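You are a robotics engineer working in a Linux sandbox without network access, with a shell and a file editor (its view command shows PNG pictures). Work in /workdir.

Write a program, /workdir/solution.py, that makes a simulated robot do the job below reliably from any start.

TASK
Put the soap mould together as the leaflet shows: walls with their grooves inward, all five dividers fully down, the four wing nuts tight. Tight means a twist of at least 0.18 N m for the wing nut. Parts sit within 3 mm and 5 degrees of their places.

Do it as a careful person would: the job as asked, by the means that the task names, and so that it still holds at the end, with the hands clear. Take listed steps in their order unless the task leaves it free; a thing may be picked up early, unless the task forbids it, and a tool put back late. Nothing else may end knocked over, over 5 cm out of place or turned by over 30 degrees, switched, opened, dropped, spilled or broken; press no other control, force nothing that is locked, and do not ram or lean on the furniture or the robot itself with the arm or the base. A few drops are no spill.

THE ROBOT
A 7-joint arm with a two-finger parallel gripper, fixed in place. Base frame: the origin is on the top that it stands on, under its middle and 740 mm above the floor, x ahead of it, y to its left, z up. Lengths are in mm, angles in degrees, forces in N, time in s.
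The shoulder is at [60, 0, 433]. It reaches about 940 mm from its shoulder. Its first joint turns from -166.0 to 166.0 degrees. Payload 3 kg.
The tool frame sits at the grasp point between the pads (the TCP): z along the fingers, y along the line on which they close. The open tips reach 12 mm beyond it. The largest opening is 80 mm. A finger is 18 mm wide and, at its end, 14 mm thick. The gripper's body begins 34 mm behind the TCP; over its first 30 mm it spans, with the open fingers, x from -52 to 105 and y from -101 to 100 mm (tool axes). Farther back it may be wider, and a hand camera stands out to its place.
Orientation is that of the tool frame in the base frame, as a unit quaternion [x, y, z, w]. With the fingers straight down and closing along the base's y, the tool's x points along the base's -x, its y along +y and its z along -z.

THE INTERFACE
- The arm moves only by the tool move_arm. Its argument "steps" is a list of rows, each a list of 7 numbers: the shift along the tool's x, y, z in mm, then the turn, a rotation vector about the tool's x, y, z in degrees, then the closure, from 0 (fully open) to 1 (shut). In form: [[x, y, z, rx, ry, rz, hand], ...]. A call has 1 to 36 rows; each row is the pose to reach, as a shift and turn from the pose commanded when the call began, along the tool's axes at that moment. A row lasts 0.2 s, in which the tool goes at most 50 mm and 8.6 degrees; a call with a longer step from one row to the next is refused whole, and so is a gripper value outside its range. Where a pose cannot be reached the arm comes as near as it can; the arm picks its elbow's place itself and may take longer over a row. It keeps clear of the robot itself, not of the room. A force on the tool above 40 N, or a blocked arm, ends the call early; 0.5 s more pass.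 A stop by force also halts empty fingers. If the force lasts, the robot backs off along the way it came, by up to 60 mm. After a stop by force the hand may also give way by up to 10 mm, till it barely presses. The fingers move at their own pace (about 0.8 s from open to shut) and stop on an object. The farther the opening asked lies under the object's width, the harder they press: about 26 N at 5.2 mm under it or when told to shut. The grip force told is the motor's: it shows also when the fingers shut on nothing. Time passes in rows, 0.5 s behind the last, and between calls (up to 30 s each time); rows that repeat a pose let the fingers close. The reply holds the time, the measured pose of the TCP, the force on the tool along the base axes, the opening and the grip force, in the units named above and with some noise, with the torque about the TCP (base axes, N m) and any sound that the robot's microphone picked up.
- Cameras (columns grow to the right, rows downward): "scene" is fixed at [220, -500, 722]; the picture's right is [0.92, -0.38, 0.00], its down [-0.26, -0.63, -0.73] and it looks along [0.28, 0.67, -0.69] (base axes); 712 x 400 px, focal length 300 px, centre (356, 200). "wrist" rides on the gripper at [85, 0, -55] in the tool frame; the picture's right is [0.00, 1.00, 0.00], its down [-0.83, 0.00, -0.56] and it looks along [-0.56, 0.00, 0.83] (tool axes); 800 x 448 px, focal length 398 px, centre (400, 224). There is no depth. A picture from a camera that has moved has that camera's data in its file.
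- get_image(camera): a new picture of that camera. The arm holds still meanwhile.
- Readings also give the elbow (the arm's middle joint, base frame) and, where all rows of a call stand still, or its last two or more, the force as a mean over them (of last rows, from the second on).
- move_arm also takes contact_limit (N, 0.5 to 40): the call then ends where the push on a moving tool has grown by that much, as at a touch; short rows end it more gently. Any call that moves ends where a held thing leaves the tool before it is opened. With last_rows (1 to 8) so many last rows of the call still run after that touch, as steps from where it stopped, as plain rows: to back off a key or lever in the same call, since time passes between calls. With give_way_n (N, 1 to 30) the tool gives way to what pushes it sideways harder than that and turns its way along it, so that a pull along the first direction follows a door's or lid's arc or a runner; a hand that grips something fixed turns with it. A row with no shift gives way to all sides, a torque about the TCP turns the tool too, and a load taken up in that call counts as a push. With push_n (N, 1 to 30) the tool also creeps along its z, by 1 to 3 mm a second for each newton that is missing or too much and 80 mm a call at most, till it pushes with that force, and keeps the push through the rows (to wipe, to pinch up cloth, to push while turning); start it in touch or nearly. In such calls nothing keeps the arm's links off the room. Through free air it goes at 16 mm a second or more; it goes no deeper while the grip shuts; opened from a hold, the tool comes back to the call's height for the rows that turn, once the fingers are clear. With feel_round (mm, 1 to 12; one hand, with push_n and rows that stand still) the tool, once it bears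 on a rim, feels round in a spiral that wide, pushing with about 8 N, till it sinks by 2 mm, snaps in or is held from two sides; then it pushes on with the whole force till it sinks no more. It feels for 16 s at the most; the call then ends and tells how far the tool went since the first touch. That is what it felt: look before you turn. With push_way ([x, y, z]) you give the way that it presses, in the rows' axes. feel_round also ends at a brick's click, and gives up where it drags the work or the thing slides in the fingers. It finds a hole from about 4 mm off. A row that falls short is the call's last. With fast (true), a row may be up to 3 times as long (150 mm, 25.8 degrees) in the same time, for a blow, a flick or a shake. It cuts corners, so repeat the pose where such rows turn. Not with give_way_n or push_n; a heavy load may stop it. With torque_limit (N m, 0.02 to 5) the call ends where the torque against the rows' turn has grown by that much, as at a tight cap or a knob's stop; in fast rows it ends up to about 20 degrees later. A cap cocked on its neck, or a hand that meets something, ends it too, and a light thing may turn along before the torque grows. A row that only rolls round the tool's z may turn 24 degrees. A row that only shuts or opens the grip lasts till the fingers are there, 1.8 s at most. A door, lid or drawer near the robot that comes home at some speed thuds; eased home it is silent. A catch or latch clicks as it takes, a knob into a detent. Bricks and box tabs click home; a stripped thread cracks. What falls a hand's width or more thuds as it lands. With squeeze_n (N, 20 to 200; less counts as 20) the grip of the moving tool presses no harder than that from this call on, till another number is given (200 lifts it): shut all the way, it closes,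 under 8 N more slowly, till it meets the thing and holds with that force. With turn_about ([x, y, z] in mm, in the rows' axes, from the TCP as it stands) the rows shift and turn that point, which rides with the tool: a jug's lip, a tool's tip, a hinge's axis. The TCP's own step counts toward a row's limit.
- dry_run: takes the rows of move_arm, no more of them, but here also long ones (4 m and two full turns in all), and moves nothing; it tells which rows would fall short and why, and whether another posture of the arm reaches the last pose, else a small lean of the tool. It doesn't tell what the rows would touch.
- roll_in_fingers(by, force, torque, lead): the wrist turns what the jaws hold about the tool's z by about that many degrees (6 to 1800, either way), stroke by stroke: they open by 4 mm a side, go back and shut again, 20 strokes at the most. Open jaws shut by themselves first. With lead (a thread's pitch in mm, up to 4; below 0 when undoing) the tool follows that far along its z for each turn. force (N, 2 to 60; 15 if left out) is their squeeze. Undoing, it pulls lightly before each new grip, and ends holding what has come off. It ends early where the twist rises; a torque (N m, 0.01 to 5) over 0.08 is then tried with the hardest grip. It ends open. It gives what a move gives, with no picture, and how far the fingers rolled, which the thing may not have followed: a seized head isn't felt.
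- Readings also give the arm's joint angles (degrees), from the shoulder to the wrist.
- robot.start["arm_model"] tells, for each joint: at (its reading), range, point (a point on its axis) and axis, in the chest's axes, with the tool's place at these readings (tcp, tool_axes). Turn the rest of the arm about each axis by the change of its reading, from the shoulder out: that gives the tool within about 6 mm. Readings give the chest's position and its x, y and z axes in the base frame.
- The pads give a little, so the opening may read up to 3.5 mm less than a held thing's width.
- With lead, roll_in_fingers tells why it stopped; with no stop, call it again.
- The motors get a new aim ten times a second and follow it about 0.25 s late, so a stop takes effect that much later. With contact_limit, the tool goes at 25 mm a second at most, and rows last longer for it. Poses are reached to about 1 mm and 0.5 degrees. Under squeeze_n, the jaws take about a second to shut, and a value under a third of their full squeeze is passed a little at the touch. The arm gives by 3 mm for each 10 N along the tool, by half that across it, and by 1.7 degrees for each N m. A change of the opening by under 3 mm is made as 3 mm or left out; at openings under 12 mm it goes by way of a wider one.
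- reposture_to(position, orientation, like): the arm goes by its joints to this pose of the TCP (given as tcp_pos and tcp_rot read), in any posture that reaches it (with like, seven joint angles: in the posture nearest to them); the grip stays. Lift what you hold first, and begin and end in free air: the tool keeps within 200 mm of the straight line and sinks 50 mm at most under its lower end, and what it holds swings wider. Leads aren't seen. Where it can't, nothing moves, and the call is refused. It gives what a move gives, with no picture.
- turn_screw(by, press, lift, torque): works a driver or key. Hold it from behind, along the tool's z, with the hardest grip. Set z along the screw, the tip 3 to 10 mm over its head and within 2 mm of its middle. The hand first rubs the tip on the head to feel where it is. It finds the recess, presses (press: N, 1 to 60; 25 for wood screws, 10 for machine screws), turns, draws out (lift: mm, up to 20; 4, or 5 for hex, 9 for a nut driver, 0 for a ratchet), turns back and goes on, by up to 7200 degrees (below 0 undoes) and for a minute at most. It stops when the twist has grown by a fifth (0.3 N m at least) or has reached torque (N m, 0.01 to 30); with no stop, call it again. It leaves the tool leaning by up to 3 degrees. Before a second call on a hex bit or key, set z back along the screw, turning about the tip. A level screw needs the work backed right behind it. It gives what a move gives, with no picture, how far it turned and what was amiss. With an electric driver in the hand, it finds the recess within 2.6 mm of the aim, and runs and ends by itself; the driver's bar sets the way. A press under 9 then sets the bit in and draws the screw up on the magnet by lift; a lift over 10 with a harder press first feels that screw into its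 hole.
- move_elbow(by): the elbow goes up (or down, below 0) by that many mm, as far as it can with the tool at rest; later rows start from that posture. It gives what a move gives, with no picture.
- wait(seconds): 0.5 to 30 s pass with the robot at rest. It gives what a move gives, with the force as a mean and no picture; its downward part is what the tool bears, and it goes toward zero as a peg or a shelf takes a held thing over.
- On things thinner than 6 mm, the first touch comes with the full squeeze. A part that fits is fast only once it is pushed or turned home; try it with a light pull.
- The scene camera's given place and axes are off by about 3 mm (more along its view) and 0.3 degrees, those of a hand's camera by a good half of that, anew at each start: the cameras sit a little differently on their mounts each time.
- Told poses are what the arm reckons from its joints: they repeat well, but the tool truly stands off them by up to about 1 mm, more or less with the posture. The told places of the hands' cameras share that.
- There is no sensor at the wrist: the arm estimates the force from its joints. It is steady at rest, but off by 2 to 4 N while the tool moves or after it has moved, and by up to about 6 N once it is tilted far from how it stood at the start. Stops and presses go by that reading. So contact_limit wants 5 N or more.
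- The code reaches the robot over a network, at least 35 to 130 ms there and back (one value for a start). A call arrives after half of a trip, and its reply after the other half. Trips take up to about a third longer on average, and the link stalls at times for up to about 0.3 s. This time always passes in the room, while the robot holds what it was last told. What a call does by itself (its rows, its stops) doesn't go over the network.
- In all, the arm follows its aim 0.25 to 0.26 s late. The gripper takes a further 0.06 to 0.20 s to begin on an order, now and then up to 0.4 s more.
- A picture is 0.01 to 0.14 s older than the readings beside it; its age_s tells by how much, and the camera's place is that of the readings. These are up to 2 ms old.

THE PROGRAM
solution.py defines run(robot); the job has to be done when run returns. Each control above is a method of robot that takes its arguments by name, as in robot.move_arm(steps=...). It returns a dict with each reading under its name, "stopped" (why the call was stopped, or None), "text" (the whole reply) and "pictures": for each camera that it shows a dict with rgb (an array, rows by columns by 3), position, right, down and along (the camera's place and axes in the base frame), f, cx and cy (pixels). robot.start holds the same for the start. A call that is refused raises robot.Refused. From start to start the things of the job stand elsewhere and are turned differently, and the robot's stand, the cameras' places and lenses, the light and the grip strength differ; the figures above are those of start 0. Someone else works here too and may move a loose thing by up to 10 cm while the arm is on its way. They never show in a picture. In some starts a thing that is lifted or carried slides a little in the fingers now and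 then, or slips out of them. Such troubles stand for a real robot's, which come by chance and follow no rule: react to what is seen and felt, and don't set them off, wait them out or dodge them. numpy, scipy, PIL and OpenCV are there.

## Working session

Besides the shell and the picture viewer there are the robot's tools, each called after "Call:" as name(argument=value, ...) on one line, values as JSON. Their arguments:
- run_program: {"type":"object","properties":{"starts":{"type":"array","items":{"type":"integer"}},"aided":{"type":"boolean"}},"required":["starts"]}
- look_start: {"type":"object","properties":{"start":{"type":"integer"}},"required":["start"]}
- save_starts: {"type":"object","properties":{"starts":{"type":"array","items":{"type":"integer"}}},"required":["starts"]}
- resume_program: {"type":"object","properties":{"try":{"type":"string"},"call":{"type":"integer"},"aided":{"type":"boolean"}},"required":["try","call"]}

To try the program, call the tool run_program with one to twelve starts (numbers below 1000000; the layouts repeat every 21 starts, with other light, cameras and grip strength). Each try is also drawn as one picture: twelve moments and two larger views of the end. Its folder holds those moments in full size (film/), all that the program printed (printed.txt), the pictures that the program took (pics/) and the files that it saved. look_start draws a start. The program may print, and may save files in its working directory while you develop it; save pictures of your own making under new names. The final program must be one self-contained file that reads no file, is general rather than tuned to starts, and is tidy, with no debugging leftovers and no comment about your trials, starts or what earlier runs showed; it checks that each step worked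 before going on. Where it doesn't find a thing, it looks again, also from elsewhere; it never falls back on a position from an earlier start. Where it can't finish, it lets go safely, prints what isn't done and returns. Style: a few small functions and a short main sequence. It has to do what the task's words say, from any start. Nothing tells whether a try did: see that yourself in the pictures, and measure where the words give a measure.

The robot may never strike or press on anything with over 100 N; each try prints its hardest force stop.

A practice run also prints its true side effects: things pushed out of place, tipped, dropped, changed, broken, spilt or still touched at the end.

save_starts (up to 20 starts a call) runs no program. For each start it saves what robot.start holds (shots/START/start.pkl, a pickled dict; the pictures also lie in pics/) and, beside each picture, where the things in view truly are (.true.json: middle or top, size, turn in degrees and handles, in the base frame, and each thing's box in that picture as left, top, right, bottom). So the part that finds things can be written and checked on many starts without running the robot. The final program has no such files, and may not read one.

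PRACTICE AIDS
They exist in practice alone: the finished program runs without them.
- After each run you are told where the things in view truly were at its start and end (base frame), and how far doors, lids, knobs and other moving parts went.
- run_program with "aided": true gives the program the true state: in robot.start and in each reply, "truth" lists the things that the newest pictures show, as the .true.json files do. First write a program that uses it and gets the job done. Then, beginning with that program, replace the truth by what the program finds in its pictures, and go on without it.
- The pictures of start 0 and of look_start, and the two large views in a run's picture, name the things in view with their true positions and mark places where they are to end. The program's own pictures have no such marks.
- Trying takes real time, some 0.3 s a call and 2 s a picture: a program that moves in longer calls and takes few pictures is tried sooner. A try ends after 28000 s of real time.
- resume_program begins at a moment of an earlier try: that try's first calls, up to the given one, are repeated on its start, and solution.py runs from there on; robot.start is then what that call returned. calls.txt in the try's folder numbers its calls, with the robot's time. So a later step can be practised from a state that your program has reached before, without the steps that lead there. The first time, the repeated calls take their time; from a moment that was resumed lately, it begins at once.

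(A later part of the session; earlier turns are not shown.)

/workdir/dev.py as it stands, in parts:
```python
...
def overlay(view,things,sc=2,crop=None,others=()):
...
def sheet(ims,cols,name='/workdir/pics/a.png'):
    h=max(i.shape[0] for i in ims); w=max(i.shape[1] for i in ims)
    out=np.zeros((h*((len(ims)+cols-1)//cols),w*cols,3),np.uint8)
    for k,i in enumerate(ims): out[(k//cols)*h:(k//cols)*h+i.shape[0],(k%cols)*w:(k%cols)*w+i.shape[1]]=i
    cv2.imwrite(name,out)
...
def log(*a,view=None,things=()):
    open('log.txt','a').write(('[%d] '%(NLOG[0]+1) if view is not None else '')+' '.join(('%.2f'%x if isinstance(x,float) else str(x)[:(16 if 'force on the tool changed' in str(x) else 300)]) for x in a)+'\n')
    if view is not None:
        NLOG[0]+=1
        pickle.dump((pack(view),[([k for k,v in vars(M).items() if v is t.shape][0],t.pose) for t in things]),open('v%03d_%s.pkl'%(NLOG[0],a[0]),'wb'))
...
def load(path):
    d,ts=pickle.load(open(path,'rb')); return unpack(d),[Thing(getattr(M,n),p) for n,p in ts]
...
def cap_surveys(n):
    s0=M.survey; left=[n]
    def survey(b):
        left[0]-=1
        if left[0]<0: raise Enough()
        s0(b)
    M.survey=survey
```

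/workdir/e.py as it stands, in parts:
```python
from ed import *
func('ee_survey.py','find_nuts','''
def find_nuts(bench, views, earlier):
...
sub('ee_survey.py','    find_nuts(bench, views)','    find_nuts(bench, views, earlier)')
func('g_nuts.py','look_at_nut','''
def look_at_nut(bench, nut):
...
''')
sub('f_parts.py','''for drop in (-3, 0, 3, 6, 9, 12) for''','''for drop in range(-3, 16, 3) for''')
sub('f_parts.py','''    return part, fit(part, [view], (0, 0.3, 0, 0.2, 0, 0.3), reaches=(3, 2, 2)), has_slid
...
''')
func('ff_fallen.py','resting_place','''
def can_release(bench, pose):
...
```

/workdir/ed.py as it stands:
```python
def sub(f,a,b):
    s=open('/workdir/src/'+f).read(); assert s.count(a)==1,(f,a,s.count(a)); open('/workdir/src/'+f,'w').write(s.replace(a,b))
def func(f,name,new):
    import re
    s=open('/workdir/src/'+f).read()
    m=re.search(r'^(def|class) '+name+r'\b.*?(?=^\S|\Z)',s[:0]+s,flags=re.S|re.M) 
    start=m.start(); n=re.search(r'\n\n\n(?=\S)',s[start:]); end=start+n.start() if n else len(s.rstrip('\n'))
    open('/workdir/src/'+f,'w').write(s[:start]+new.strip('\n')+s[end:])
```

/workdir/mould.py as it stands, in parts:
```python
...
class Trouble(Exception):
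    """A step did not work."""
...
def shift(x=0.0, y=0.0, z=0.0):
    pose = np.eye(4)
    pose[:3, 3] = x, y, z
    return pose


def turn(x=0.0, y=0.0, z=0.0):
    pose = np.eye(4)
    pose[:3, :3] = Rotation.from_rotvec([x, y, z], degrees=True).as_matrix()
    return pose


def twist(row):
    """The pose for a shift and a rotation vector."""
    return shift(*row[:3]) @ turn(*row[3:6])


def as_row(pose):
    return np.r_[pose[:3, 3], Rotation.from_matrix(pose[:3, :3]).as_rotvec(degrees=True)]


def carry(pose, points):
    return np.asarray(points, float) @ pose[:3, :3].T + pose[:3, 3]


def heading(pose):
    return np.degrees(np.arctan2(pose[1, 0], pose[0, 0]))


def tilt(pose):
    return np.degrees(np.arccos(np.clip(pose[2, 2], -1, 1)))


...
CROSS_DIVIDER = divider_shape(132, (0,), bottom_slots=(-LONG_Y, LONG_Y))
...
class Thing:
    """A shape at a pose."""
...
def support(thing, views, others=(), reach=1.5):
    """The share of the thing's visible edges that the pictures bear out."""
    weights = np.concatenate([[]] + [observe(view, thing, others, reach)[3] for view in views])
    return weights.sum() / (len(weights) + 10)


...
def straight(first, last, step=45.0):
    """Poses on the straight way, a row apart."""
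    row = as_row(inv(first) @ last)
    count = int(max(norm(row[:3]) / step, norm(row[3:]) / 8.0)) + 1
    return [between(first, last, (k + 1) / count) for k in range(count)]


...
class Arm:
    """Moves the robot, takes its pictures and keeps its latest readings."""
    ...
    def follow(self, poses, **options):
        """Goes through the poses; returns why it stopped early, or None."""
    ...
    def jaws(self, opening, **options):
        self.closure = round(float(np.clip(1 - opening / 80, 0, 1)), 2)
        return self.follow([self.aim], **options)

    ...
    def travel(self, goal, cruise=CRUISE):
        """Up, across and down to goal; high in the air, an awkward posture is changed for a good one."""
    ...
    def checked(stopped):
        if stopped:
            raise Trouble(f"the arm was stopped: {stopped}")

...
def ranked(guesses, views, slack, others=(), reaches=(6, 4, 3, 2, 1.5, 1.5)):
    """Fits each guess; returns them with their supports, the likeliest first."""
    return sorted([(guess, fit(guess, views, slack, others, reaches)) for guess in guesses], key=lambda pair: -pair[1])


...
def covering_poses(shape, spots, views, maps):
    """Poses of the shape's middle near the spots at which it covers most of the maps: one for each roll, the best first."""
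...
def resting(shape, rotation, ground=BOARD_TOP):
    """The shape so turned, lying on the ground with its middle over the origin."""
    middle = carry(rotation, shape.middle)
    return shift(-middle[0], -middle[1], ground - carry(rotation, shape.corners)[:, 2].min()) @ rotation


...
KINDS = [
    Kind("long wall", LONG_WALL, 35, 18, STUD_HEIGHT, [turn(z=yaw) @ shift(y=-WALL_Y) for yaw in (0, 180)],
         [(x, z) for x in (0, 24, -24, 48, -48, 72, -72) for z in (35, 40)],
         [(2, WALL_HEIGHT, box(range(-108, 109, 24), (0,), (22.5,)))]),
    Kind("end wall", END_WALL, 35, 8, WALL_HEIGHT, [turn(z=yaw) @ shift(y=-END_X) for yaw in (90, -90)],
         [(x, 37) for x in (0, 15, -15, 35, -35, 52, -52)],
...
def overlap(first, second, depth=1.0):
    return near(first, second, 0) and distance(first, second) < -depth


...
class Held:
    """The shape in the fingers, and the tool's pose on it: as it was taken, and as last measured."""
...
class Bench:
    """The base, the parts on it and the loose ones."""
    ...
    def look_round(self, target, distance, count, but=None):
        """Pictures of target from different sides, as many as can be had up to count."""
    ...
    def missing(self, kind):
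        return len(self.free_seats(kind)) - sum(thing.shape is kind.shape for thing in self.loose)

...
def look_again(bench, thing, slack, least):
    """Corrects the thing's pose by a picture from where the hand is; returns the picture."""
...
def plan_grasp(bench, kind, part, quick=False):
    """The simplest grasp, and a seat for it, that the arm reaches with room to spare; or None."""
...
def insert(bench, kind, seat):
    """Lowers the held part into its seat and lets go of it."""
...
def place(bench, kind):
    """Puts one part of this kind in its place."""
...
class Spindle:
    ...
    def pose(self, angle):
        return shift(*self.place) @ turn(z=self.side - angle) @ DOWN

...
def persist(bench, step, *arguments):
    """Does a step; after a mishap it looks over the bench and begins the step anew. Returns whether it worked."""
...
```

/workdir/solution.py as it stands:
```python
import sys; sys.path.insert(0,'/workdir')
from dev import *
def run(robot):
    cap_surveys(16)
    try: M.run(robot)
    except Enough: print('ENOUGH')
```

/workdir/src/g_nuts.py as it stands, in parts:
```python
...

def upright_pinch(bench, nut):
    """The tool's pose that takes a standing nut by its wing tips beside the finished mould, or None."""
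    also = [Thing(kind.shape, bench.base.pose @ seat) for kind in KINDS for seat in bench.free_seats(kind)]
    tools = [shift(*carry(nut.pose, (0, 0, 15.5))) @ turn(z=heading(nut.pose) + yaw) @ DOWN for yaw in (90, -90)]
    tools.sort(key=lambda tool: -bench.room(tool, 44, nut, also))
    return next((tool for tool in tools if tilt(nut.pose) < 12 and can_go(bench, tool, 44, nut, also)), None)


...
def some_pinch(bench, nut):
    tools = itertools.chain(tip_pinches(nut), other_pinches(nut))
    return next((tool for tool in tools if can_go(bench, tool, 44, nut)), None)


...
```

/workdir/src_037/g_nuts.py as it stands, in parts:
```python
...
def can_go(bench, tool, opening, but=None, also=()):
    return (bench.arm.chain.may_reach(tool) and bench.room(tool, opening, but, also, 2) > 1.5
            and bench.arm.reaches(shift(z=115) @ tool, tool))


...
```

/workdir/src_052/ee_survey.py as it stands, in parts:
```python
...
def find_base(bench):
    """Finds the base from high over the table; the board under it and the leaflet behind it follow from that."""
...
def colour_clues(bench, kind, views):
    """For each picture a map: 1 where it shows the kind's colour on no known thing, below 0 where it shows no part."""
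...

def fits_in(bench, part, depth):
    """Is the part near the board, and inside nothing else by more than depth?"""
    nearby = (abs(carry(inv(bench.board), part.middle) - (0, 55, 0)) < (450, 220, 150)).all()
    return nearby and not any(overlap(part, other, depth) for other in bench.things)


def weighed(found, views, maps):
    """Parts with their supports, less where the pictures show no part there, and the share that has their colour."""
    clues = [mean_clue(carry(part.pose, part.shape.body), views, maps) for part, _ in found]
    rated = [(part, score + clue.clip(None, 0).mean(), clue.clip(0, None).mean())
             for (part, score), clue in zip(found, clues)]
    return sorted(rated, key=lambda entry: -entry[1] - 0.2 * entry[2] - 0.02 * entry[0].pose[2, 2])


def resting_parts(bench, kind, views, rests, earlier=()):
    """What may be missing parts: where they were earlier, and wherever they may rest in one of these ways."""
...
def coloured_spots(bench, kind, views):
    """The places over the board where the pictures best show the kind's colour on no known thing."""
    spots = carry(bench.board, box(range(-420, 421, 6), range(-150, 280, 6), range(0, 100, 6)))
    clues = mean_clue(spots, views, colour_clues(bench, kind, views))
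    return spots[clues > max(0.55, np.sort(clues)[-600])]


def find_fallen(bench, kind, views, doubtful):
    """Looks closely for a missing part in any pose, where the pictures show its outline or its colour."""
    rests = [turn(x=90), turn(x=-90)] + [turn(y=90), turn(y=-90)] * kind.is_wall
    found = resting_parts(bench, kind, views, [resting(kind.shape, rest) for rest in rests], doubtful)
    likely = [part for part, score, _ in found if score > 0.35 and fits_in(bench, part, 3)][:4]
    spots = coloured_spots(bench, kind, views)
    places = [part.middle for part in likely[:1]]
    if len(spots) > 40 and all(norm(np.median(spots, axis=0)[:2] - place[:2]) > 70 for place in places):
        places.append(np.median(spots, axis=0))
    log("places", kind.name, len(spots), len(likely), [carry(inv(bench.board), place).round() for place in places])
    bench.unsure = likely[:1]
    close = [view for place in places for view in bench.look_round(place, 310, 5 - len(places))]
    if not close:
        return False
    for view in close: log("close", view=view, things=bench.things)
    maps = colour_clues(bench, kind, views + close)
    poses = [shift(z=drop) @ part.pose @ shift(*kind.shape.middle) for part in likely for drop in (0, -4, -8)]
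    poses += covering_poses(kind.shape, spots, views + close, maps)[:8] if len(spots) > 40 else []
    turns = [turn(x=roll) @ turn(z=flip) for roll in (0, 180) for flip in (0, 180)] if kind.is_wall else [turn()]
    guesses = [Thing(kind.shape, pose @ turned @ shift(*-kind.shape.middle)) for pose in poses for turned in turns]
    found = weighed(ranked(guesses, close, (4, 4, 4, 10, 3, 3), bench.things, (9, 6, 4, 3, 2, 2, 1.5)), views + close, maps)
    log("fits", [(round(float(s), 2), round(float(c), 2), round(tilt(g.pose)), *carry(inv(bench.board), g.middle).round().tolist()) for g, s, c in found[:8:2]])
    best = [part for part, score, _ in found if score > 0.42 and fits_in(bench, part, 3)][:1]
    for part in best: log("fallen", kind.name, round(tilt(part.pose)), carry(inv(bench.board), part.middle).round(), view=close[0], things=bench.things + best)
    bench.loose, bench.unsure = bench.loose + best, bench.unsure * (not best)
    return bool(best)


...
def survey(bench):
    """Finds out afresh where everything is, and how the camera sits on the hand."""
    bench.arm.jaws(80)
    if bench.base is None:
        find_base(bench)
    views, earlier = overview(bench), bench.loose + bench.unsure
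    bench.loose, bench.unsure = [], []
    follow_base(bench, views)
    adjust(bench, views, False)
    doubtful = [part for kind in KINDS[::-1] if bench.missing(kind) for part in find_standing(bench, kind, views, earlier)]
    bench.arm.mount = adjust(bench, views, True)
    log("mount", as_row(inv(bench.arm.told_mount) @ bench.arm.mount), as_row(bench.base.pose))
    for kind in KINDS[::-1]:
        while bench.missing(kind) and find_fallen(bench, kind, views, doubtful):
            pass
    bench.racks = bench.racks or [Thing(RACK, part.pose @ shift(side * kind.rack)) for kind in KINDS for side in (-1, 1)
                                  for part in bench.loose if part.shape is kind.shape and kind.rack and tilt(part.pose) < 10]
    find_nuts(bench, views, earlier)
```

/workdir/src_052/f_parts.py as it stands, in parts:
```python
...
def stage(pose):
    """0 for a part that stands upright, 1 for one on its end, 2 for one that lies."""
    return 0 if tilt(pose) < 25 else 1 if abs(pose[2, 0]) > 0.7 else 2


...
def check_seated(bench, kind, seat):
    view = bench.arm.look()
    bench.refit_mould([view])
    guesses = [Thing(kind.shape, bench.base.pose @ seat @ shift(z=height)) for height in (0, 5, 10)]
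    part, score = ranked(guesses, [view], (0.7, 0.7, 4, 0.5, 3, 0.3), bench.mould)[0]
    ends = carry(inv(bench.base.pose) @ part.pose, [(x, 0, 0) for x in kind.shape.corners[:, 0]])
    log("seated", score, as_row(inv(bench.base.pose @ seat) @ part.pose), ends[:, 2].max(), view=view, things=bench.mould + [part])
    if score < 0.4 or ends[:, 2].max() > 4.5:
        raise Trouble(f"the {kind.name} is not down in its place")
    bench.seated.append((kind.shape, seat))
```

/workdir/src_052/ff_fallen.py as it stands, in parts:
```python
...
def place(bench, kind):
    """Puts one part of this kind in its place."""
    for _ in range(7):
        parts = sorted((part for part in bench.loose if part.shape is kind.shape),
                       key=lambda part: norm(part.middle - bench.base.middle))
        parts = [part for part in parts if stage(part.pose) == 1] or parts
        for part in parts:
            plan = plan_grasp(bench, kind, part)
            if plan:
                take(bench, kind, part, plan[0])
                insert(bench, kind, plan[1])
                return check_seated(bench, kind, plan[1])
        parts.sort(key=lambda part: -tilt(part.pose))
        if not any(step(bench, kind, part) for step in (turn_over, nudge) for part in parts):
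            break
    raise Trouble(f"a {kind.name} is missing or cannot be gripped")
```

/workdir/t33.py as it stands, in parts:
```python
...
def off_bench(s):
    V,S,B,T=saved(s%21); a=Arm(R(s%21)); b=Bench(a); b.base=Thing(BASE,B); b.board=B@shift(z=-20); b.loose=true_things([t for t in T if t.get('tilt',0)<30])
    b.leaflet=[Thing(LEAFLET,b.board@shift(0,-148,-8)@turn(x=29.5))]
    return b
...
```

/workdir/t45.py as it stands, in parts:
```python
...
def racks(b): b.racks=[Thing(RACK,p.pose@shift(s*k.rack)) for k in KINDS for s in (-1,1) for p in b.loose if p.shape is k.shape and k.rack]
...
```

```bash
cd /workdir; python - <<'E'
from ed import *
sub('ee_survey.py','''    rated = [(part, score + clue.clip(None, 0).mean(), clue.clip(0, None).mean())
             for (part, score), clue in zip(found, clues)]
    return sorted(rated, key=lambda entry: -entry[1] - 0.2 * entry[2] - 0.02 * entry[0].pose[2, 2])
''','''    return best_first([(part, score + clue.clip(None, 0).mean(), clue.clip(0, None).mean())
                       for (part, score), clue in zip(found, clues)])
''')
sub('ee_survey.py','def weighed(found','''def best_first(rated):
    return sorted(rated, key=lambda entry: -entry[1] - 0.2 * entry[2] - 0.02 * entry[0].pose[2, 2])


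def weighed(found''')
func('ee_survey.py','find_fallen','''
def searched(bench, kind, poses, close, views, maps):
    """Fits a part to the close pictures from these poses of its middle and, while in doubt, from poses round the best."""
    random, found, middle = np.random.default_rng(0), [], shift(*kind.shape.middle)
    turns = [turn(x=roll) @ turn(z=flip) for roll in (0, 180) for flip in (0, 180)] if kind.is_wall else [turn()]
    for _ in range(4):
        guesses = [Thing(kind.shape, pose @ turned @ inv(middle)) for pose in poses for turned in turns]
        fits = ranked(guesses, close, (4, 4, 4, 10, 3, 3), bench.things, (9, 6, 4, 3, 2, 2, 1.5))
        found = best_first(found + [entry for entry in weighed(fits, views, maps) if fits_in(bench, entry[0], 3)])
        log("fits", [(round(float(s), 2), round(float(c), 2), round(tilt(g.pose)), *carry(inv(bench.board), g.middle).round().tolist()) for g, s, c in found[:8:2]])
        if found and found[0][1] > 0.55:
            break
        poses = [part.pose @ middle @ twist(random.normal(size=6) * (5, 5, 5, 10, 4, 5))
                 for part, _, _ in found[:4] for _ in range(8 // len(turns))]
    return found


def find_fallen(bench, kind, views, doubtful, earlier):
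    """Looks closely for a missing part in any pose, where the pictures show its outline or its colour."""
    rests = [turn(x=90), turn(x=-90)] + [turn(y=90), turn(y=-90)] * kind.is_wall
    found = resting_parts(bench, kind, views, [resting(kind.shape, rest) for rest in rests], doubtful)
    likely = [part for part, score, _ in found if score > 0.35 and fits_in(bench, part, 3)][:4]
    spots = coloured_spots(bench, kind, views)
    places = [part.middle for part in likely[:1]]
    if len(spots) > 40 and all(norm(np.median(spots, axis=0)[:2] - place[:2]) > 70 for place in places):
        places.append(np.median(spots, axis=0))
    log("places", kind.name, len(spots), len(likely), [carry(inv(bench.board), place).round() for place in places])
    unsure, bench.unsure = bench.unsure, bench.unsure + likely[:1]
    close = [view for place in places for view in bench.look_round(place, 310, 5 - len(places))]
    if not close:
        return False
    for view in close: log("close", view=view, things=bench.things)
    maps, middle = colour_clues(bench, kind, views + close), shift(*kind.shape.middle)
    poses = [shift(z=drop) @ part.pose @ middle for part in likely for drop in (0, -4, -8)]
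    poses += [part.pose @ turn(x=roll) @ middle for part in earlier if part.shape is kind.shape for roll in (0, 5, -5)]
    poses += covering_poses(kind.shape, spots, views + close, maps)[:8] if len(spots) > 40 else []
    found = searched(bench, kind, poses, close, views + close, maps)
    best = [part for part, score, _ in found if score > 0.42][:1]
    for part in best: log("fallen", kind.name, round(tilt(part.pose)), carry(inv(bench.board), part.middle).round(), view=close[0], things=bench.things + best)
    bench.loose += best
    bench.unsure = unsure + [part for part, _, colour in found[:1] if not best and colour > 0.5]
    return bool(best)
''')
sub('ee_survey.py','find_fallen(bench, kind, views, doubtful):\n            pass','find_fallen(bench, kind, views, doubtful, earlier):\n            pass')
E
cat > t67.py <<'E'
from dev import *
from t33 import off_bench
M.log=lambda *a,**k:print('  ',*a) if a[0] in('fits',) else None
fs=sorted(glob.glob('runs/052_start74/v*close.pkl'))
for g in range(0,12,4):
    V=[load(f)[0] for f in fs[g:g+4]]; ts=load(fs[g])[1]
    b=off_bench(74); b.base=ts[0]; b.board=b.base.pose@shift(z=-20); b.loose=[]; b.seated=[(t.shape,inv(b.base.pose)@t.pose) for t in ts[1:]]
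    kind=KINDS[3]; earlier=[Thing(CROSS_DIVIDER,shift(245,301,8))]
    b.look_round=lambda *a,**k:V
    M.resting_parts=lambda *a,**k:[]
    t0=time.time()
    while b.missing(kind) and find_fallen(b,kind,V,[],earlier): print('found',as_row(b.loose[-1].pose),time.time()-t0)
    print('unsure',[as_row(u.pose) for u in b.unsure])
    for p in b.loose:
        pl=plan_grasp(b,kind,p); print(pl and (as_row(pl[0].grip),pl[0].opening))
E
python t67.py
```

```text
   fits [(0.5, 0.93, 4, -255.0, 108.0, 30.0), (0.23, 0.88, 6, -255.0, 104.0, 31.0), (0.23, 0.87, 43, -228.0, 99.0, 20.0), (0.22, 0.87, 41, -220.0, 98.0, 24.0)]
   fits [(0.62, 0.94, 29, -219.0, 94.0, 27.0), (0.49, 0.93, 4, -255.0, 108.0, 30.0), (0.37, 0.93, 6, -257.0, 107.0, 29.0), (0.34, 0.9, 1, -255.0, 107.0, 30.0)]
found [282.36 275.19   8.51 -29.33  -1.68   6.75] 6.533804655075073
   fits [(0.6, 0.68, 4, -255.0, 108.0, 30.0), (0.26, 0.54, 6, -255.0, 104.0, 31.0), (0.24, 0.47, 23, -254.0, 106.0, 28.0), (0.25, 0.41, 24, -252.0, 101.0, 29.0)]
found [244.98 300.96   7.55  -4.42  -0.48   0.05] 10.296615362167358
unsure []
(array([ 43.,   0.,  37.,   0., 180.,   0.]), np.float64(19.0))
(array([ -43.  ,    0.  ,   37.  , -179.75,    0.  ,    9.42]), np.float64(19.0))
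   fits [(0.56, 0.93, 5, -255.0, 108.0, 31.0), (0.25, 0.88, 41, -224.0, 99.0, 23.0), (0.24, 0.88, 40, -219.0, 98.0, 24.0), (0.23, 0.87, 41, -219.0, 98.0, 24.0)]
found [244.89 301.     8.33  -4.52   0.     0.12] 3.876471519470215
   fits [(0.48, 0.78, 33, -219.0, 96.0, 27.0), (0.55, 0.0, 5, -255.0, 108.0, 31.0), (0.22, 0.67, 41, -225.0, 98.0, 21.0), (0.22, 0.73, 144, -221.0, 92.0, 24.0)]
   fits [(0.72, 0.84, 29, -219.0, 95.0, 28.0), (0.49, 0.82, 31, -219.0, 95.0, 28.0), (0.48, 0.8, 33, -219.0, 96.0, 27.0), (0.45, 0.79, 33, -219.0, 96.0, 27.0)]
found [282.69 275.5    8.88 -29.26  -1.72   6.69] 11.062880992889404
unsure []
(array([ -43.  ,    0.  ,   37.  , -179.75,    0.  ,    9.42]), np.float64(19.0))
(array([ 43.,   0.,  37.,   0., 180.,   0.]), np.float64(19.0))
   fits [(0.54, 0.93, 5, -255.0, 108.0, 31.0), (0.26, 0.88, 40, -219.0, 98.0, 24.0), (0.22, 0.88, 42, -226.0, 99.0, 22.0), (0.13, 0.82, 48, -222.0, 101.0, 22.0)]
   fits [(0.54, 0.93, 5, -255.0, 108.0, 31.0), (0.47, 0.93, 33, -219.0, 96.0, 28.0), (0.32, 0.9, 0, -256.0, 107.0, 32.0), (0.32, 0.84, 6, -255.0, 108.0, 36.0)]
   fits [(0.68, 0.94, 29, -219.0, 95.0, 28.0), (0.67, 0.94, 29, -219.0, 95.0, 28.0), (0.5, 0.93, 5, -253.0, 108.0, 32.0), (0.47, 0.93, 33, -219.0, 96.0, 28.0)]
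found [282.39 275.41   9.02 -29.19  -1.56   6.71] 10.016601085662842
   fits [(0.65, 0.67, 5, -255.0, 108.0, 31.0), (0.33, 0.67, 7, -257.0, 108.0, 31.0), (0.23, 0.45, 24, -254.0, 106.0, 28.0), (0.25, 0.53, 165, -263.0, 104.0, 30.0)]
found [245.04 300.62   8.96  -4.75   0.03  -0.08] 14.155111312866211
unsure []
(array([ 43.,   0.,  37.,   0., 180.,   0.]), np.float64(19.0))
(array([ -43.,    0.,   37.,   -0., -174.,   -0.]), np.float64(19.0))
```

```bash
cd /workdir; python - <<'E'
from ed import *
func('ee_survey.py','fits_in','''
def fits_in(bench, part, depth):
    """Is the part near the board, not yet known, and inside nothing else by more than depth?"""
    nearby = (abs(carry(inv(bench.board), part.middle) - (0, 55, 0)) < (450, 220, 150)).all()
    return nearby and not any(norm(part.middle - other.middle) < 5 or overlap(part, other, depth) for other in bench.things)
''')
func('f_parts.py','take','''
def faces_away(part, view, others):
    """Does the picture show the grooves on the part's other side?"""
    turned = Thing(part.shape, part.pose @ turn(z=180))
    others = [other for other in others if other is not part]
    return support(turned, [view], others) > support(part, [view], others) + 0.02


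def approach(bench, kind, part):
    """Brings the open hand over the part and measures it; returns a grasp and a seat for it, or None."""
    slack = (1, 3, 3, 3, 0.5, 0.5) if tilt(part.pose) > 10 else (3, 3, 0.5, 0.3, 0.3, 1.5)
    for _ in range(2):
        plan = plan_grasp(bench, kind, part)
        if plan is None:
            return None
        bench.arm.jaws(plan[0].opening)
        bench.arm.travel(plan[0].way(part)[0], bench.cruise)
        if not faces_away(part, look_again(bench, part, slack, 0.42), bench.things):
            return plan
        part.pose = part.pose @ turn(z=180)
    raise Trouble(f"the grooves of the {kind.name} are not to be seen")


def take(bench, kind, part, grasp):
    """Grips the part and lifts it."""
    arm, way = bench.arm, grasp.way(part)
    arm.go(way[0])
    arm.go(*way[1:], contact_limit=10)
    arm.jaws(0)
    log("closed", arm.opening, arm.reply["grip_force"], arm.reply["ft_force"], as_row(inv(way[2]) @ arm.pose))
    if not max(kind.thickness - 3.5, 1) < arm.opening < kind.thickness + 2:
        raise Trouble(f"the fingers missed the {kind.name}")
    bench.loose.remove(part)
    bench.held = Held(kind.shape, grasp.grip)
    way = [shift(z=height) @ way[2] for height in (110, 18)] if stage(part.pose) else way
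    arm.checked(arm.follow(straight(arm.aim, way[1], 6) + straight(way[1], way[0], 30)))
''')
sub('f_parts.py','''    if score < 0.4 or ends[:, 2].max() > 4.5:
        raise Trouble(f"the {kind.name} is not down in its place")
''','''    if score < 0.4 or ends[:, 2].max() > 4.5 or faces_away(part, view, bench.mould):
        bench.unsure.append(part)
        raise Trouble(f"the {kind.name} does not sit as it should")
''')
sub('ff_fallen.py','''            plan = plan_grasp(bench, kind, part)
            if plan:''','''            plan = approach(bench, kind, part)
            if plan:''')
E
sed -n 143,152p runs/052_start78/log.txt | cut -c1-200;  sed -n 222,262p runs/052_start78/log.txt | cut -c1-200; grep -n "touch\|pick\|pinched" runs/052_start81/log.txt | tail -42 | paste - - - | cut -c1-200
```

```text
marks 0.29 [ 0.43 -0.36 -0.27] 0.14 [ 3.08 12.62 -2.78]
[57] held 0.63 [ 3.08 -0.16 12.63  0.14 -2.78 -0.24] True
[58] mould 0.53 [-0.46  0.05  0.15 -0.06 -0.3  -0.27]
marks 0.38 [-0.   -0.    0.01] 0.05 [-0.64  0.09 -3.77]
[59] held 0.63 [-0.   -0.   -0.   -0.    0.01  0.  ] False
[60] mould 0.55 [-0.08 -0.13 -0.13 -0.05 -0.09 -0.08]
down 0 stopped in row 7 [ -7.86   0.36 -26.83  -0.     0.18   0.09] [-1.4, 1.4, 1.6]
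[61] blocked 0.64 8.23
levelled [-1.43 -0.24 -5.8   0.04  0.31 -0.07] [-0.1, 0.6, -1.2]
marks 0.04 [-0.24 -0.16  0.06] 0.16 [-2.21 -0.79  5.33]
marks 0.42 [-0.58 -0.23  0.21] 0.01 [ 0.35 -0.58  3.59]
[100] held 0.58 [-0.58 -0.02 -0.23  0.05  0.21  0.02] False
[101] mould 0.59 [-0.34 -0.08 -0.01  0.01  0.14  0.02]
down 8 stopped in row 6 [-11.29  -0.36 -42.89   0.02   0.14   0.23] [-0.6, 0.8, 0.8]
levelled [ 0.49  0.48  0.74  0.07 -0.38 -0.06] [-1.2, 1.7, 0.2]
marks 0.49 [-0.5   0.34  0.28] 0.02 [-0.44  0.34  0.57]
[102] held 0.55 [-0.5   0.16  0.35  0.09  0.28 -0.09] False
[103] mould 0.58 [ 0.23  0.17 -0.04 -0.04 -0.03  0.07]
marks 0.41 [-0.49  0.3   0.25] -0.00 [-0.45  0.33  0.54]
[104] held 0.57 [-0.49 -0.    0.3   0.05  0.25  0.01] False
[105] mould 0.58 [-0.02 -0.01 -0.18  0.06  0.01 -0.03]
down 9 None [-0.51 -0.98 -0.13  0.26  0.7  -0.13] [2.3, 5.0, 9.0]
[106] seated 0.78 [-0.27 -0.37 -0.37 -0.34 -0.11  0.08] -0.24
[107] again 0.83 [-0.61 -0.46 -0.04 -0.04  0.03 -0.02]
closed 3.00 35.60 [0.0, 2.0, 1.1] [-0.09  0.12 -0.27 -0.03  0.16 -0.22]
marks 0.47 [ 0.03  0.63 -0.02] 0.01 [ 0.01  0.66 -0.01]
[108] held 0.78 [ 0.03 -0.03  0.63 -0.12 -0.02 -0.05] False
[109] mould 0.59 [ 0.24 -0.07  0.29  0.04  0.02  0.01]
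marks 0.50 [ 0.04  0.63 -0.  ] 0.01 [0.03 0.66 0.01]
[110] held 0.79 [ 0.04 -0.02  0.63 -0.14 -0.   -0.06] False
[111] mould 0.56 [ 0.04 -0.15  0.09 -0.08  0.05  0.06]
down 0 None [ 0.31 -0.78  0.58  0.12  0.18 -0.13] [-1.2, 1.5, 3.5]
[112] seated 0.84 [-0.2  -0.36  4.37 -0.07  2.79  0.13] 7.58
TROUBLE place the cross divider is not down in its place 916.60 [ 311.1 -461.1  157.4] 15.00
follow 0.44 [ 279.01 -427.48   28.58    0.13   -0.18  -44.81]
found cross divider 0.84 0.65 0 [-258.  104.   32.]
mount [ 1.05 -0.23  0.15  0.03  0.12 -0.06] [ 279.82 -427.25   28.     -0.02    0.07  -44.77]
places cross divider 137 0 [array([48., -6., 42.])]
[113] close
[114] close
[115] close
[116] close
fits [(0.8, 0.63, 0, 46.0, -1.0, 50.0), (0.36, 0.63, 177, 46.0, -8.0, 49.0), (0.22, 0.61, 174, 47.0, -7.0, 47.0), (0.03, 0.36, 22, 47.0, 20.0, 58.0)]
[117] fallen cross divider 0 [46. -1. 50.]
speck 0.62 [153.28 183.12   4.2 ] 0.79
speck 0.62 [ 50.04 183.66   4.23] 0.93
speck 0.60 [-22.11 185.88   4.25] 0.76
speck 0.59 [-97.03 182.42   4.27] 0.54
[118] again 0.82 [-0.41 -0.05  0.08  0.05 -0.   -0.02]
closed 3.00 34.80 [-1.5, 0.2, 0.9] [ 0.11  0.52 -0.22 -0.03  0.05  0.  ]
marks 0.50 [-0.24  0.42  0.02] 0.01 [-0.26  0.45  0.03]
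253:pick 47.00 34.76	255:touch -0.27 [ 0.23 -0.    0.49  0.13  0.12  0.19]	256:pinched 30.30 43.40
267:pick 44.00 19.98	269:touch -0.28 [ 0.17  0.4   0.42  0.05 -0.21 -0.5 ]	270:pinched 30.00 43.10
276:pinched 30.30 42.50	289:pick 0.00 51.88	291:touch -0.20 [ 0.5  -0.38  0.   -0.09  0.07 -0.16]
292:pinched 12.90 42.90	297:pick 31.00 21.69	299:touch -0.52 [ 0.4   0.19  0.37 -0.02 -0.14  0.11]
300:pinched 30.00 43.30	306:pinched 30.30 43.00	318:pick 28.00 25.50
320:touch 7.28 [-3.17 -0.55 -6.56  0.09  0.09  0.12]	321:pinched 0.00 33.00	328:pick 26.00 37.97
330:touch 7.37 [ 3.23  0.23 -6.18 -0.2  -0.12  0.07]	331:pinched 0.00 22.70	338:pick 19.00 30.28
340:touch 7.32 [-1.99 -0.1  -6.85  0.17  0.1  -0.09]	341:pinched 0.00 31.80	348:pick 34.00 39.29
350:touch -0.38 [-0.67 -0.15  0.67 -0.17 -0.01 -0.07]	351:pinched 30.30 43.20	357:pinched 30.60 42.40
370:pick 1.00 51.48	372:touch 7.74 [-0.39 -0.41 -7.74  0.41  0.03  0.09]	373:pinched 9.90 42.80
379:pick 29.00 35.17	381:touch 7.74 [ 3.97  0.57 -6.88  0.01 -0.15 -0.01]	382:pinched 0.00 30.60
388:pick 26.00 38.18	390:touch 6.47 [ 3.4   0.27 -5.43 -0.04 -0.1   0.07]	391:pinched 0.00 33.90
397:pick 1.00 65.38	399:touch 7.64 [-0.14 -0.47 -7.24 -0.04  0.17 -0.03]	400:pinched 0.00 33.50
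418:pick 1.00 51.76	420:touch 7.54 [-0.15  0.09 -7.54 -0.04 -0.02 -0.07]	421:pinched 0.00 32.50
```

```bash
cd /workdir; grep -n "^down\|^pushed\|blocked" runs/052_start78/log.txt | sed -n 7,30p | cut -c1-130; python - <<'E'
from dev import *
fs=sorted(glob.glob('runs/052_start78/v*.pkl')); ims=[]
for k in (57,100):
    v,ts=load(fs[k-1]); ims.append(overlay(v,ts[-1:],1))
for k in (101,105):
    v,ts=load(fs[k-1]); ims.append(overlay(v,ts,1))
sheet(ims,2)
E
```

```text
149:down 0 stopped in row 7 [ -7.86   0.36 -26.83  -0.     0.18   0.09] [-1.4, 1.4, 1.6]
150:[61] blocked 0.64 8.23
161:down 1 stopped in row 7 [ -4.82   0.88 -26.7    0.18  -0.53   0.08] [-1.1, 1.0, 0.5]
162:[68] blocked 0.69 16.35
170:down 2 stopped in row 8: the force on the tool passed its limit at 40 N (the readings are from after the stop); the commanded 
171:[73] blocked 0.72 9.22
179:down 3 stopped in row 6 [ -9.24   0.13 -39.37  -0.18   0.31  -0.06] [-0.5, 1.1, -1.8]
187:down 4 stopped in row 7 [ -8.37  -0.15 -30.4   -0.02   0.22   0.1 ] [-0.8, 0.2, 0.3]
188:[82] blocked 0.81 -15.16
196:down 5 stopped in row 7 [ -5.71   0.09 -19.49   0.13   0.07  -0.08] [0.5, 2.2, 1.5]
197:[87] blocked 0.68 -0.58
198:pushed stopped in row 9 [ -5.64  -0.13 -19.51   0.24   0.11  -0.09] [-0.3, 1.2, 1.7]
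206:down 6 stopped in row 7 [ -7.98  -0.08 -29.49   0.26   0.48  -0.13] [-0.3, 1.1, 1.1]
207:[92] blocked 0.83 -15.10
215:down 7 stopped in row 7 [ -5.75   0.12 -19.99   0.03  -0.08   0.18] [-0.1, 1.3, 1.9]
216:[97] blocked 0.70 -0.92
217:pushed stopped in row 8 [ -5.56  -0.02 -19.83   0.07  -0.18   0.17] [0.4, 1.4, 1.6]
225:down 8 stopped in row 6 [-11.29  -0.36 -42.89   0.02   0.14   0.23] [-0.6, 0.8, 0.8]
233:down 9 None [-0.51 -0.98 -0.13  0.26  0.7  -0.13] [2.3, 5.0, 9.0]
243:down 0 None [ 0.31 -0.78  0.58  0.12  0.18 -0.13] [-1.2, 1.5, 3.5]
265:down 0 None [-0.48  0.72 -0.63  0.22  0.17  0.08] [-2.8, 3.0, 7.0]
275:down 0 None [ 0.37 -0.43 -0.28 -0.06  0.18  0.04] [-2.1, 3.4, 7.2]
```

View /workdir/pics/a.png

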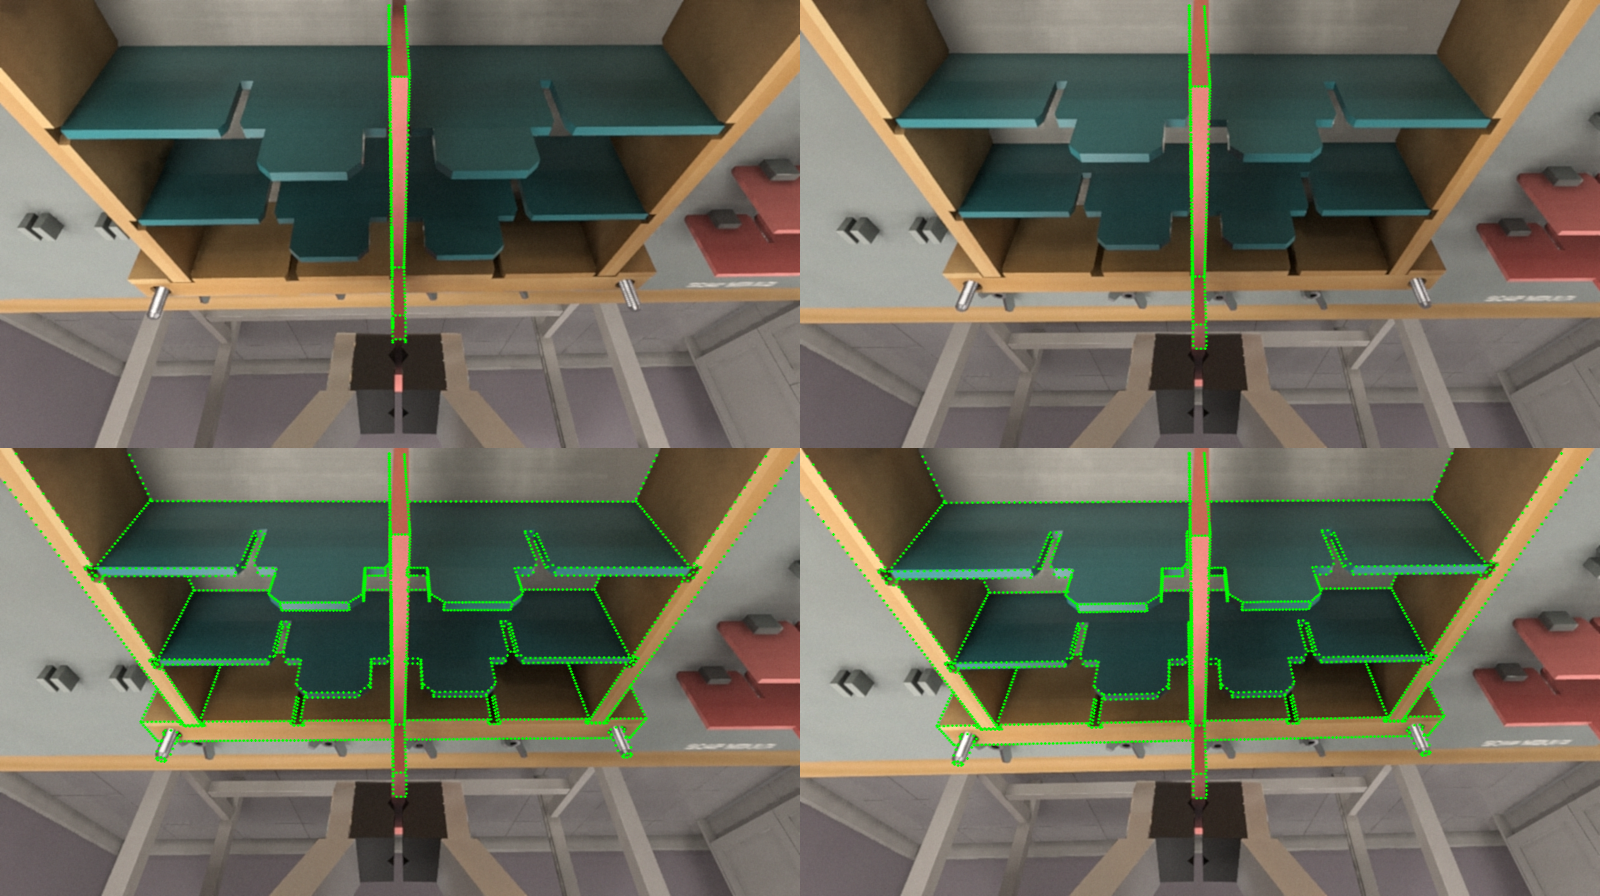

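```bash
cd /workdir; python - <<'E'
from ed import *
sub('g_nuts.py','def upright_pinch(bench, nut):','''def can_pinch(bench, tool, nut, also=()):
    """Can the fingers come down round the nut, even if it lies on the table beside the board?"""
    return can_go(bench, tool, 44, nut, [*also, Thing(BOARD, bench.board @ shift(z=-1.5))])


def upright_pinch(bench, nut):''')
sub('g_nuts.py','can_go(bench, tool, 44, nut, also)','can_pinch(bench, tool, nut, also)')
sub('g_nuts.py','can_go(bench, tool, 44, nut))','can_pinch(bench, tool, nut))')
sub('ee_survey.py','''    bench.arm.jaws(80)
    if bench.base is None:
        find_base(bench)''','''    bench.arm.jaws(80)
    first = bench.base is None
    if first:
        find_base(bench)''')
sub('ee_survey.py','''    for kind in KINDS[::-1]:
        while''','''    if first:
        bench.board = bench.base.pose @ shift(z=-BASE_HEIGHT)
    for kind in KINDS[::-1]:
        while''')
E
cat > t68.py <<'E'
from t45 import *
np.set_printoptions(precision=1)
b=off_bench(81); racks(b); print(as_row(b.board))
for f in sorted(glob.glob('runs/052_start81/v*_nut.pkl')):
    v,ts=load(f); nut=ts[0]; p=carry(inv(b.board),nut.middle)
    if p[1]<205: continue
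    b.loose=[t for t in b.loose if t.shape is not NUT]+[nut]
    t=some_pinch(b,nut); bd=Thing(BOARD,b.board); s=fit(bd,[v],(3,3,0,0,0,0),[nut])
    print(f[-12:],p,round(tilt(nut.pose)),round(heading(nut.pose)),None if t is None else (round(tilt(t@DOWN)),round(abs(t[:3,1]@nut.pose[:3,0]),2),carry(inv(t),carry(nut.pose,(0,0,6)))),'board',round(s,2),(bd.pose-b.board)[:2,3])
print('random')
rng=np.random.default_rng(0); out=[]
for n in range(60):
    rest=NUT_RESTS[[1,2,3,4,5,0][n%6]]; d=rng.uniform(0,6)
    nut=Thing(NUT,shift(z=-8)@b.board@turn(z=rng.uniform(0,360))@resting(NUT,rest,0)); c=carry(inv(b.board)@nut.pose,NUT.corners)
    nut.pose=b.board@shift(rng.uniform(-200,150),215+d-c[:,1].min())@inv(b.board)@nut.pose
    b.loose=[t for t in b.loose if t.shape is not NUT]+[nut]
    t=upright_pinch(b,nut); t=some_pinch(b,nut) if t is None else t
    out.append('-' if t is None else 't' if abs(t[:3,1]@nut.pose[:3,0])>0.97 else 'o')
print(''.join(out))
E
python t68.py
```

```text
[550. 245.   8.   0.   0.   0.]
v001_nut.pkl [-156.   220.5   -1.7] 113 122 (15, np.float64(0.49), array([7.6, 0. , 5.7])) board 0.72 [-0.  -2.8]
v003_nut.pkl [-161.8  229.4   -2.7] 99 147 (15, np.float64(0.85), array([4.7, 0. , 8. ])) board 0.74 [-0.  -2.5]
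v005_nut.pkl [-156.8  227.1   -2.6] 99 121 (15, np.float64(0.49), array([ 4.7, -0. ,  8. ])) board 0.73 [-0.  -2.7]
v007_nut.pkl [-164.2  234.2   -2.6] 99 153 (0, np.float64(0.85), array([0. , 0. , 7.1])) board 0.77 [ 0.  -2.4]
v009_nut.pkl [-163.1  229.3   -2.8] 99 104 (0, np.float64(0.25), array([0. , 0. , 7.2])) board 0.52 [ 2.8 -1.7]
v011_nut.pkl [-166.9  238.3   -2.6] 100 140 (0, np.float64(0.7), array([0. , 0. , 6.9])) board 0.29 [ 2.3 -0.5]
v090_nut.pkl [-169.6  229.8   -2.9] 99 93 (0, np.float64(0.0), array([-0. ,  0. ,  7.3])) board 0.58 [ 2.7 -0.9]
v092_nut.pkl [-171.4  229.3   -2.5] 99 101 (0, np.float64(0.25), array([ 0. , -0. ,  6.9])) board 0.65 [ 0.  -2.4]
v094_nut.pkl [-172.2  228.8   -2.2] 95 105 (0, np.float64(0.26), array([ 0. , -0. ,  6.7])) board 0.56 [ 3.4 -1.7]
v096_nut.pkl [-20.5 205.4   4.7] 119 155 (34, np.float64(1.0), array([ 1.5, -0.1, 10.9])) board 0.51 [ 0.  -1.5]
v104_nut.pkl [-174.5  228.3   -3.1] 98 110 (15, np.float64(0.25), array([5.3, 0. , 8.4])) board 0.59 [ 3.4 -0.7]
v106_nut.pkl [-174.8  230.2   -3.2] 99 119 (0, np.float64(0.49), array([0. , 0. , 7.6])) board 0.64 [ 0.  -2.3]
v108_nut.pkl [-175.   232.2   -2.9] 99 146 (0, np.float64(0.85), array([-0. , -0. ,  7.3])) board 0.51 [ 3.7 -1.5]
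v110_nut.pkl [-176.   229.2   -3.4] 99 116 (0, np.float64(0.49), array([0. , 0. , 7.8])) board 0.68 [-1.1 -2.7]
v112_nut.pkl [-175.1  233.5   -3.1] 99 139 (0, np.float64(0.7), array([0. , 0. , 7.5])) board 0.66 [ 0.2 -2.7]
v113_nut.pkl [-175.1  233.5   -2.9] 99 138 (0, np.float64(0.7), array([0. , 0. , 7.4])) board 0.42 [3.2 0.5]
random
oooooooooooooooooooooooooooooottoooooooooooooooooooooooooooo
```

```bash
cd /workdir; cat > scen_nuts.py <<'E'
import sys; sys.path.insert(0,'/workdir')
from dev import *
def run(robot):
    cap_surveys(5)
    b=Bench(Arm(robot))
    try: print(persist(b,stand_nuts))
    except Enough: print('ENOUGH')
E
cp scen_nuts.py solution.py; python -c "import dev"
```

```text
(no output)
```

Call:
run_program(starts=[81,18,39,60])

```text
start 81: the program ran to its end; ended at 699 s after 362 calls; force stops 0; side effects: none; picture: runs/053_start81/film.png
truly, at the start (base frame, mm): long wall middle [881.0, 240.0, 31.0], turned -96.0 degrees; end wall middle [295.0, 213.0, 31.0], turned 180.0 degrees; long wall middle [806.0, 250.0, 31.0], turned -87.0 degrees; end wall middle [295.0, 165.0, 31.0], turned 180.0 degrees; long divider middle [768.0, 275.0, 39.0], turned -90.0 degrees; long divider middle [723.0, 275.0, 39.0], turned -90.0 degrees; cross divider middle [295.0, 261.0, 39.0], turned 180.0 degrees; cross divider middle [295.0, 306.0, 39.0], turned 180.0 degrees; cross divider middle [295.0, 351.0, 39.0], turned 180.0 degrees; wing nut middle [395.0, 467.0, 10.0], turned 126.0 degrees; wing nut middle [394.0, 351.0, 14.0], turned -60.0 degrees; wing nut middle [629.0, 422.0, 13.0], turned -10.0 degrees; wing nut middle [529.0, 451.0, 13.0], turned 155.0 degrees; leaflet middle [540.0, -60.0, 133.0], turned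 -166.0 degrees; mould base middle [550.0, 245.0, 48.0], turned 180.0 degrees; soap mould board middle [550.0, 300.0, 10.0], turned 180.0 degrees
truly, at the end (base frame, mm): long wall middle [881.0, 240.0, 31.0], turned -96.0 degrees; end wall middle [295.0, 213.0, 31.0], turned 180.0 degrees; long wall middle [806.0, 250.0, 31.0], turned -88.0 degrees; end wall middle [295.0, 165.0, 31.0], turned 180.0 degrees; long divider middle [768.0, 275.0, 39.0], turned -90.0 degrees; long divider middle [723.0, 275.0, 39.0], turned -90.0 degrees; cross divider middle [295.0, 261.0, 39.0], turned 180.0 degrees; cross divider middle [295.0, 306.0, 39.0], turned 180.0 degrees; cross divider middle [295.0, 351.0, 39.0], turned 180.0 degrees; wing nut middle [375.0, 414.0, 17.0], turned 1.0 degrees; wing nut middle [697.0, 423.0, 17.0], turned 121.0 degrees; wing nut middle [299.0, 409.0, 17.0], turned 1.0 degrees; wing nut middle [545.0, 431.0, 17.0], turned 30.0 degrees; soap mould board middle [550.0, 300.0, 10.0], turned 180.0 degrees; mould base middle [550.0, 245.0, 48.0], turned 180.0 degrees
True

start 18: the program ran to its end; ended at 955 s after 500 calls; force stops 0; side effects: none; picture: runs/053_start18/film.png
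truly, at the start (base frame, mm): long wall middle [881.0, 240.0, 31.0], turned -96.0 degrees; end wall middle [295.0, 213.0, 31.0], turned 180.0 degrees; long wall middle [806.0, 250.0, 31.0], turned -87.0 degrees; end wall middle [295.0, 165.0, 31.0], turned 180.0 degrees; long divider middle [768.0, 275.0, 39.0], turned -90.0 degrees; long divider middle [723.0, 275.0, 39.0], turned -90.0 degrees; cross divider middle [295.0, 261.0, 39.0], turned 180.0 degrees; cross divider middle [295.0, 306.0, 39.0], turned 180.0 degrees; cross divider middle [295.0, 351.0, 39.0], turned 180.0 degrees; wing nut middle [395.0, 467.0, 10.0], turned 126.0 degrees; wing nut middle [394.0, 351.0, 14.0], turned -60.0 degrees; wing nut middle [629.0, 422.0, 13.0], turned -10.0 degrees; wing nut middle [529.0, 451.0, 13.0], turned 155.0 degrees; leaflet middle [540.0, -60.0, 133.0], turned -166.0 degrees
truly, at the end (base frame, mm): long wall middle [881.0, 240.0, 31.0], turned -96.0 degrees; end wall middle [295.0, 213.0, 31.0], turned -180.0 degrees; long wall middle [806.0, 250.0, 31.0], turned -87.0 degrees; end wall middle [295.0, 165.0, 31.0], turned -180.0 degrees; long divider middle [723.0, 275.0, 39.0], turned -90.0 degrees; cross divider middle [295.0, 261.0, 39.0], turned -180.0 degrees; cross divider middle [295.0, 306.0, 39.0], turned -180.0 degrees; cross divider middle [295.0, 351.0, 39.0], turned -180.0 degrees; wing nut middle [376.0, 413.0, 17.0], turned -1.0 degrees; wing nut middle [548.0, 428.0, 17.0], turned 30.0 degrees; wing nut middle [696.0, 422.0, 17.0], turned 121.0 degrees; wing nut middle [300.0, 413.0, 17.0], turned -1.0 degrees; soap mould board middle [550.0, 300.0, 10.0], turned -180.0 degrees; mould base middle [550.0, 245.0, 48.0], turned -180.0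 degrees
True

start 39: the program ran to its end; ended at 654 s after 326 calls; force stops 0; side effects: none; picture: runs/053_start39/film.png
truly, at the start (base frame, mm): long wall middle [881.0, 240.0, 31.0], turned -96.0 degrees; end wall middle [295.0, 213.0, 31.0], turned 180.0 degrees; long wall middle [806.0, 250.0, 31.0], turned -87.0 degrees; end wall middle [295.0, 165.0, 31.0], turned 180.0 degrees; long divider middle [768.0, 275.0, 39.0], turned -90.0 degrees; long divider middle [723.0, 275.0, 39.0], turned -90.0 degrees; cross divider middle [295.0, 261.0, 39.0], turned 180.0 degrees; cross divider middle [295.0, 306.0, 39.0], turned 180.0 degrees; cross divider middle [295.0, 351.0, 39.0], turned 180.0 degrees; wing nut middle [395.0, 467.0, 10.0], turned 126.0 degrees; wing nut middle [394.0, 351.0, 14.0], turned -60.0 degrees; wing nut middle [629.0, 422.0, 13.0], turned -10.0 degrees; wing nut middle [529.0, 451.0, 13.0], turned 155.0 degrees
truly, at the end (base frame, mm): end wall middle [295.0, 213.0, 31.0], turned 180.0 degrees; long wall middle [806.0, 250.0, 31.0], turned -88.0 degrees; end wall middle [295.0, 165.0, 31.0], turned 180.0 degrees; long divider middle [768.0, 275.0, 39.0], turned -90.0 degrees; long divider middle [723.0, 275.0, 39.0], turned -90.0 degrees; cross divider middle [295.0, 261.0, 39.0], turned 180.0 degrees; cross divider middle [295.0, 306.0, 39.0], turned 180.0 degrees; cross divider middle [295.0, 351.0, 39.0], turned 180.0 degrees; wing nut middle [548.0, 427.0, 17.0], turned 25.0 degrees; wing nut middle [697.0, 422.0, 17.0], turned 111.0 degrees; wing nut middle [300.0, 413.0, 17.0], turned 0.0 degrees; wing nut middle [376.0, 417.0, 17.0], turned -2.0 degrees; soap mould board middle [550.0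, 300.0, 10.0], turned 180.0 degrees; mould base middle [550.0, 245.0, 48.0], turned 180.0 degrees
True

start 60: the program ran to its end; ended at 609 s after 306 calls; force stops 0; side effects: none; picture: runs/053_start60/film.png
truly, at the start (base frame, mm): long wall middle [881.0, 240.0, 31.0], turned -96.0 degrees; end wall middle [295.0, 213.0, 31.0], turned 180.0 degrees; long wall middle [806.0, 250.0, 31.0], turned -87.0 degrees; end wall middle [295.0, 165.0, 31.0], turned 180.0 degrees; long divider middle [768.0, 275.0, 39.0], turned -90.0 degrees; long divider middle [723.0, 275.0, 39.0], turned -90.0 degrees; cross divider middle [295.0, 261.0, 39.0], turned 180.0 degrees; cross divider middle [295.0, 306.0, 39.0], turned 180.0 degrees; cross divider middle [295.0, 351.0, 39.0], turned 180.0 degrees; wing nut middle [395.0, 467.0, 10.0], turned 126.0 degrees; wing nut middle [394.0, 351.0, 14.0], turned -60.0 degrees; wing nut middle [629.0, 422.0, 13.0], turned -10.0 degrees; wing nut middle [529.0, 451.0, 13.0], turned 155.0 degrees; mould base middle [550.0, 245.0, 48.0], turned 180.0 degrees; soap mould board middle [550.0, 300.0, 10.0], turned 180.0 degrees; leaflet middle [540.0, -60.0, 133.0], turned -166.0 degrees
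truly, at the end (base frame, mm): end wall middle [295.0, 213.0, 31.0], turned 180.0 degrees; long wall middle [806.0, 250.0, 31.0], turned -88.0 degrees; end wall middle [295.0, 165.0, 31.0], turned 180.0 degrees; long divider middle [768.0, 275.0, 39.0], turned -90.0 degrees; long divider middle [723.0, 275.0, 39.0], turned -90.0 degrees; cross divider middle [295.0, 261.0, 39.0], turned 180.0 degrees; cross divider middle [295.0, 306.0, 39.0], turned 180.0 degrees; cross divider middle [295.0, 351.0, 39.0], turned 180.0 degrees; wing nut middle [375.0, 415.0, 17.0], turned 0.0 degrees; wing nut middle [699.0, 429.0, 17.0], turned 34.0 degrees; wing nut middle [300.0, 414.0, 17.0], turned 0.0 degrees; wing nut middle [547.0, 431.0, 17.0], turned 17.0 degrees; soap mould board middle [550.0, 300.0, 10.0], turned 180.0 degrees; mould base middle [550.0, 245.0, 48.0], turned 180.0 degrees
True
```

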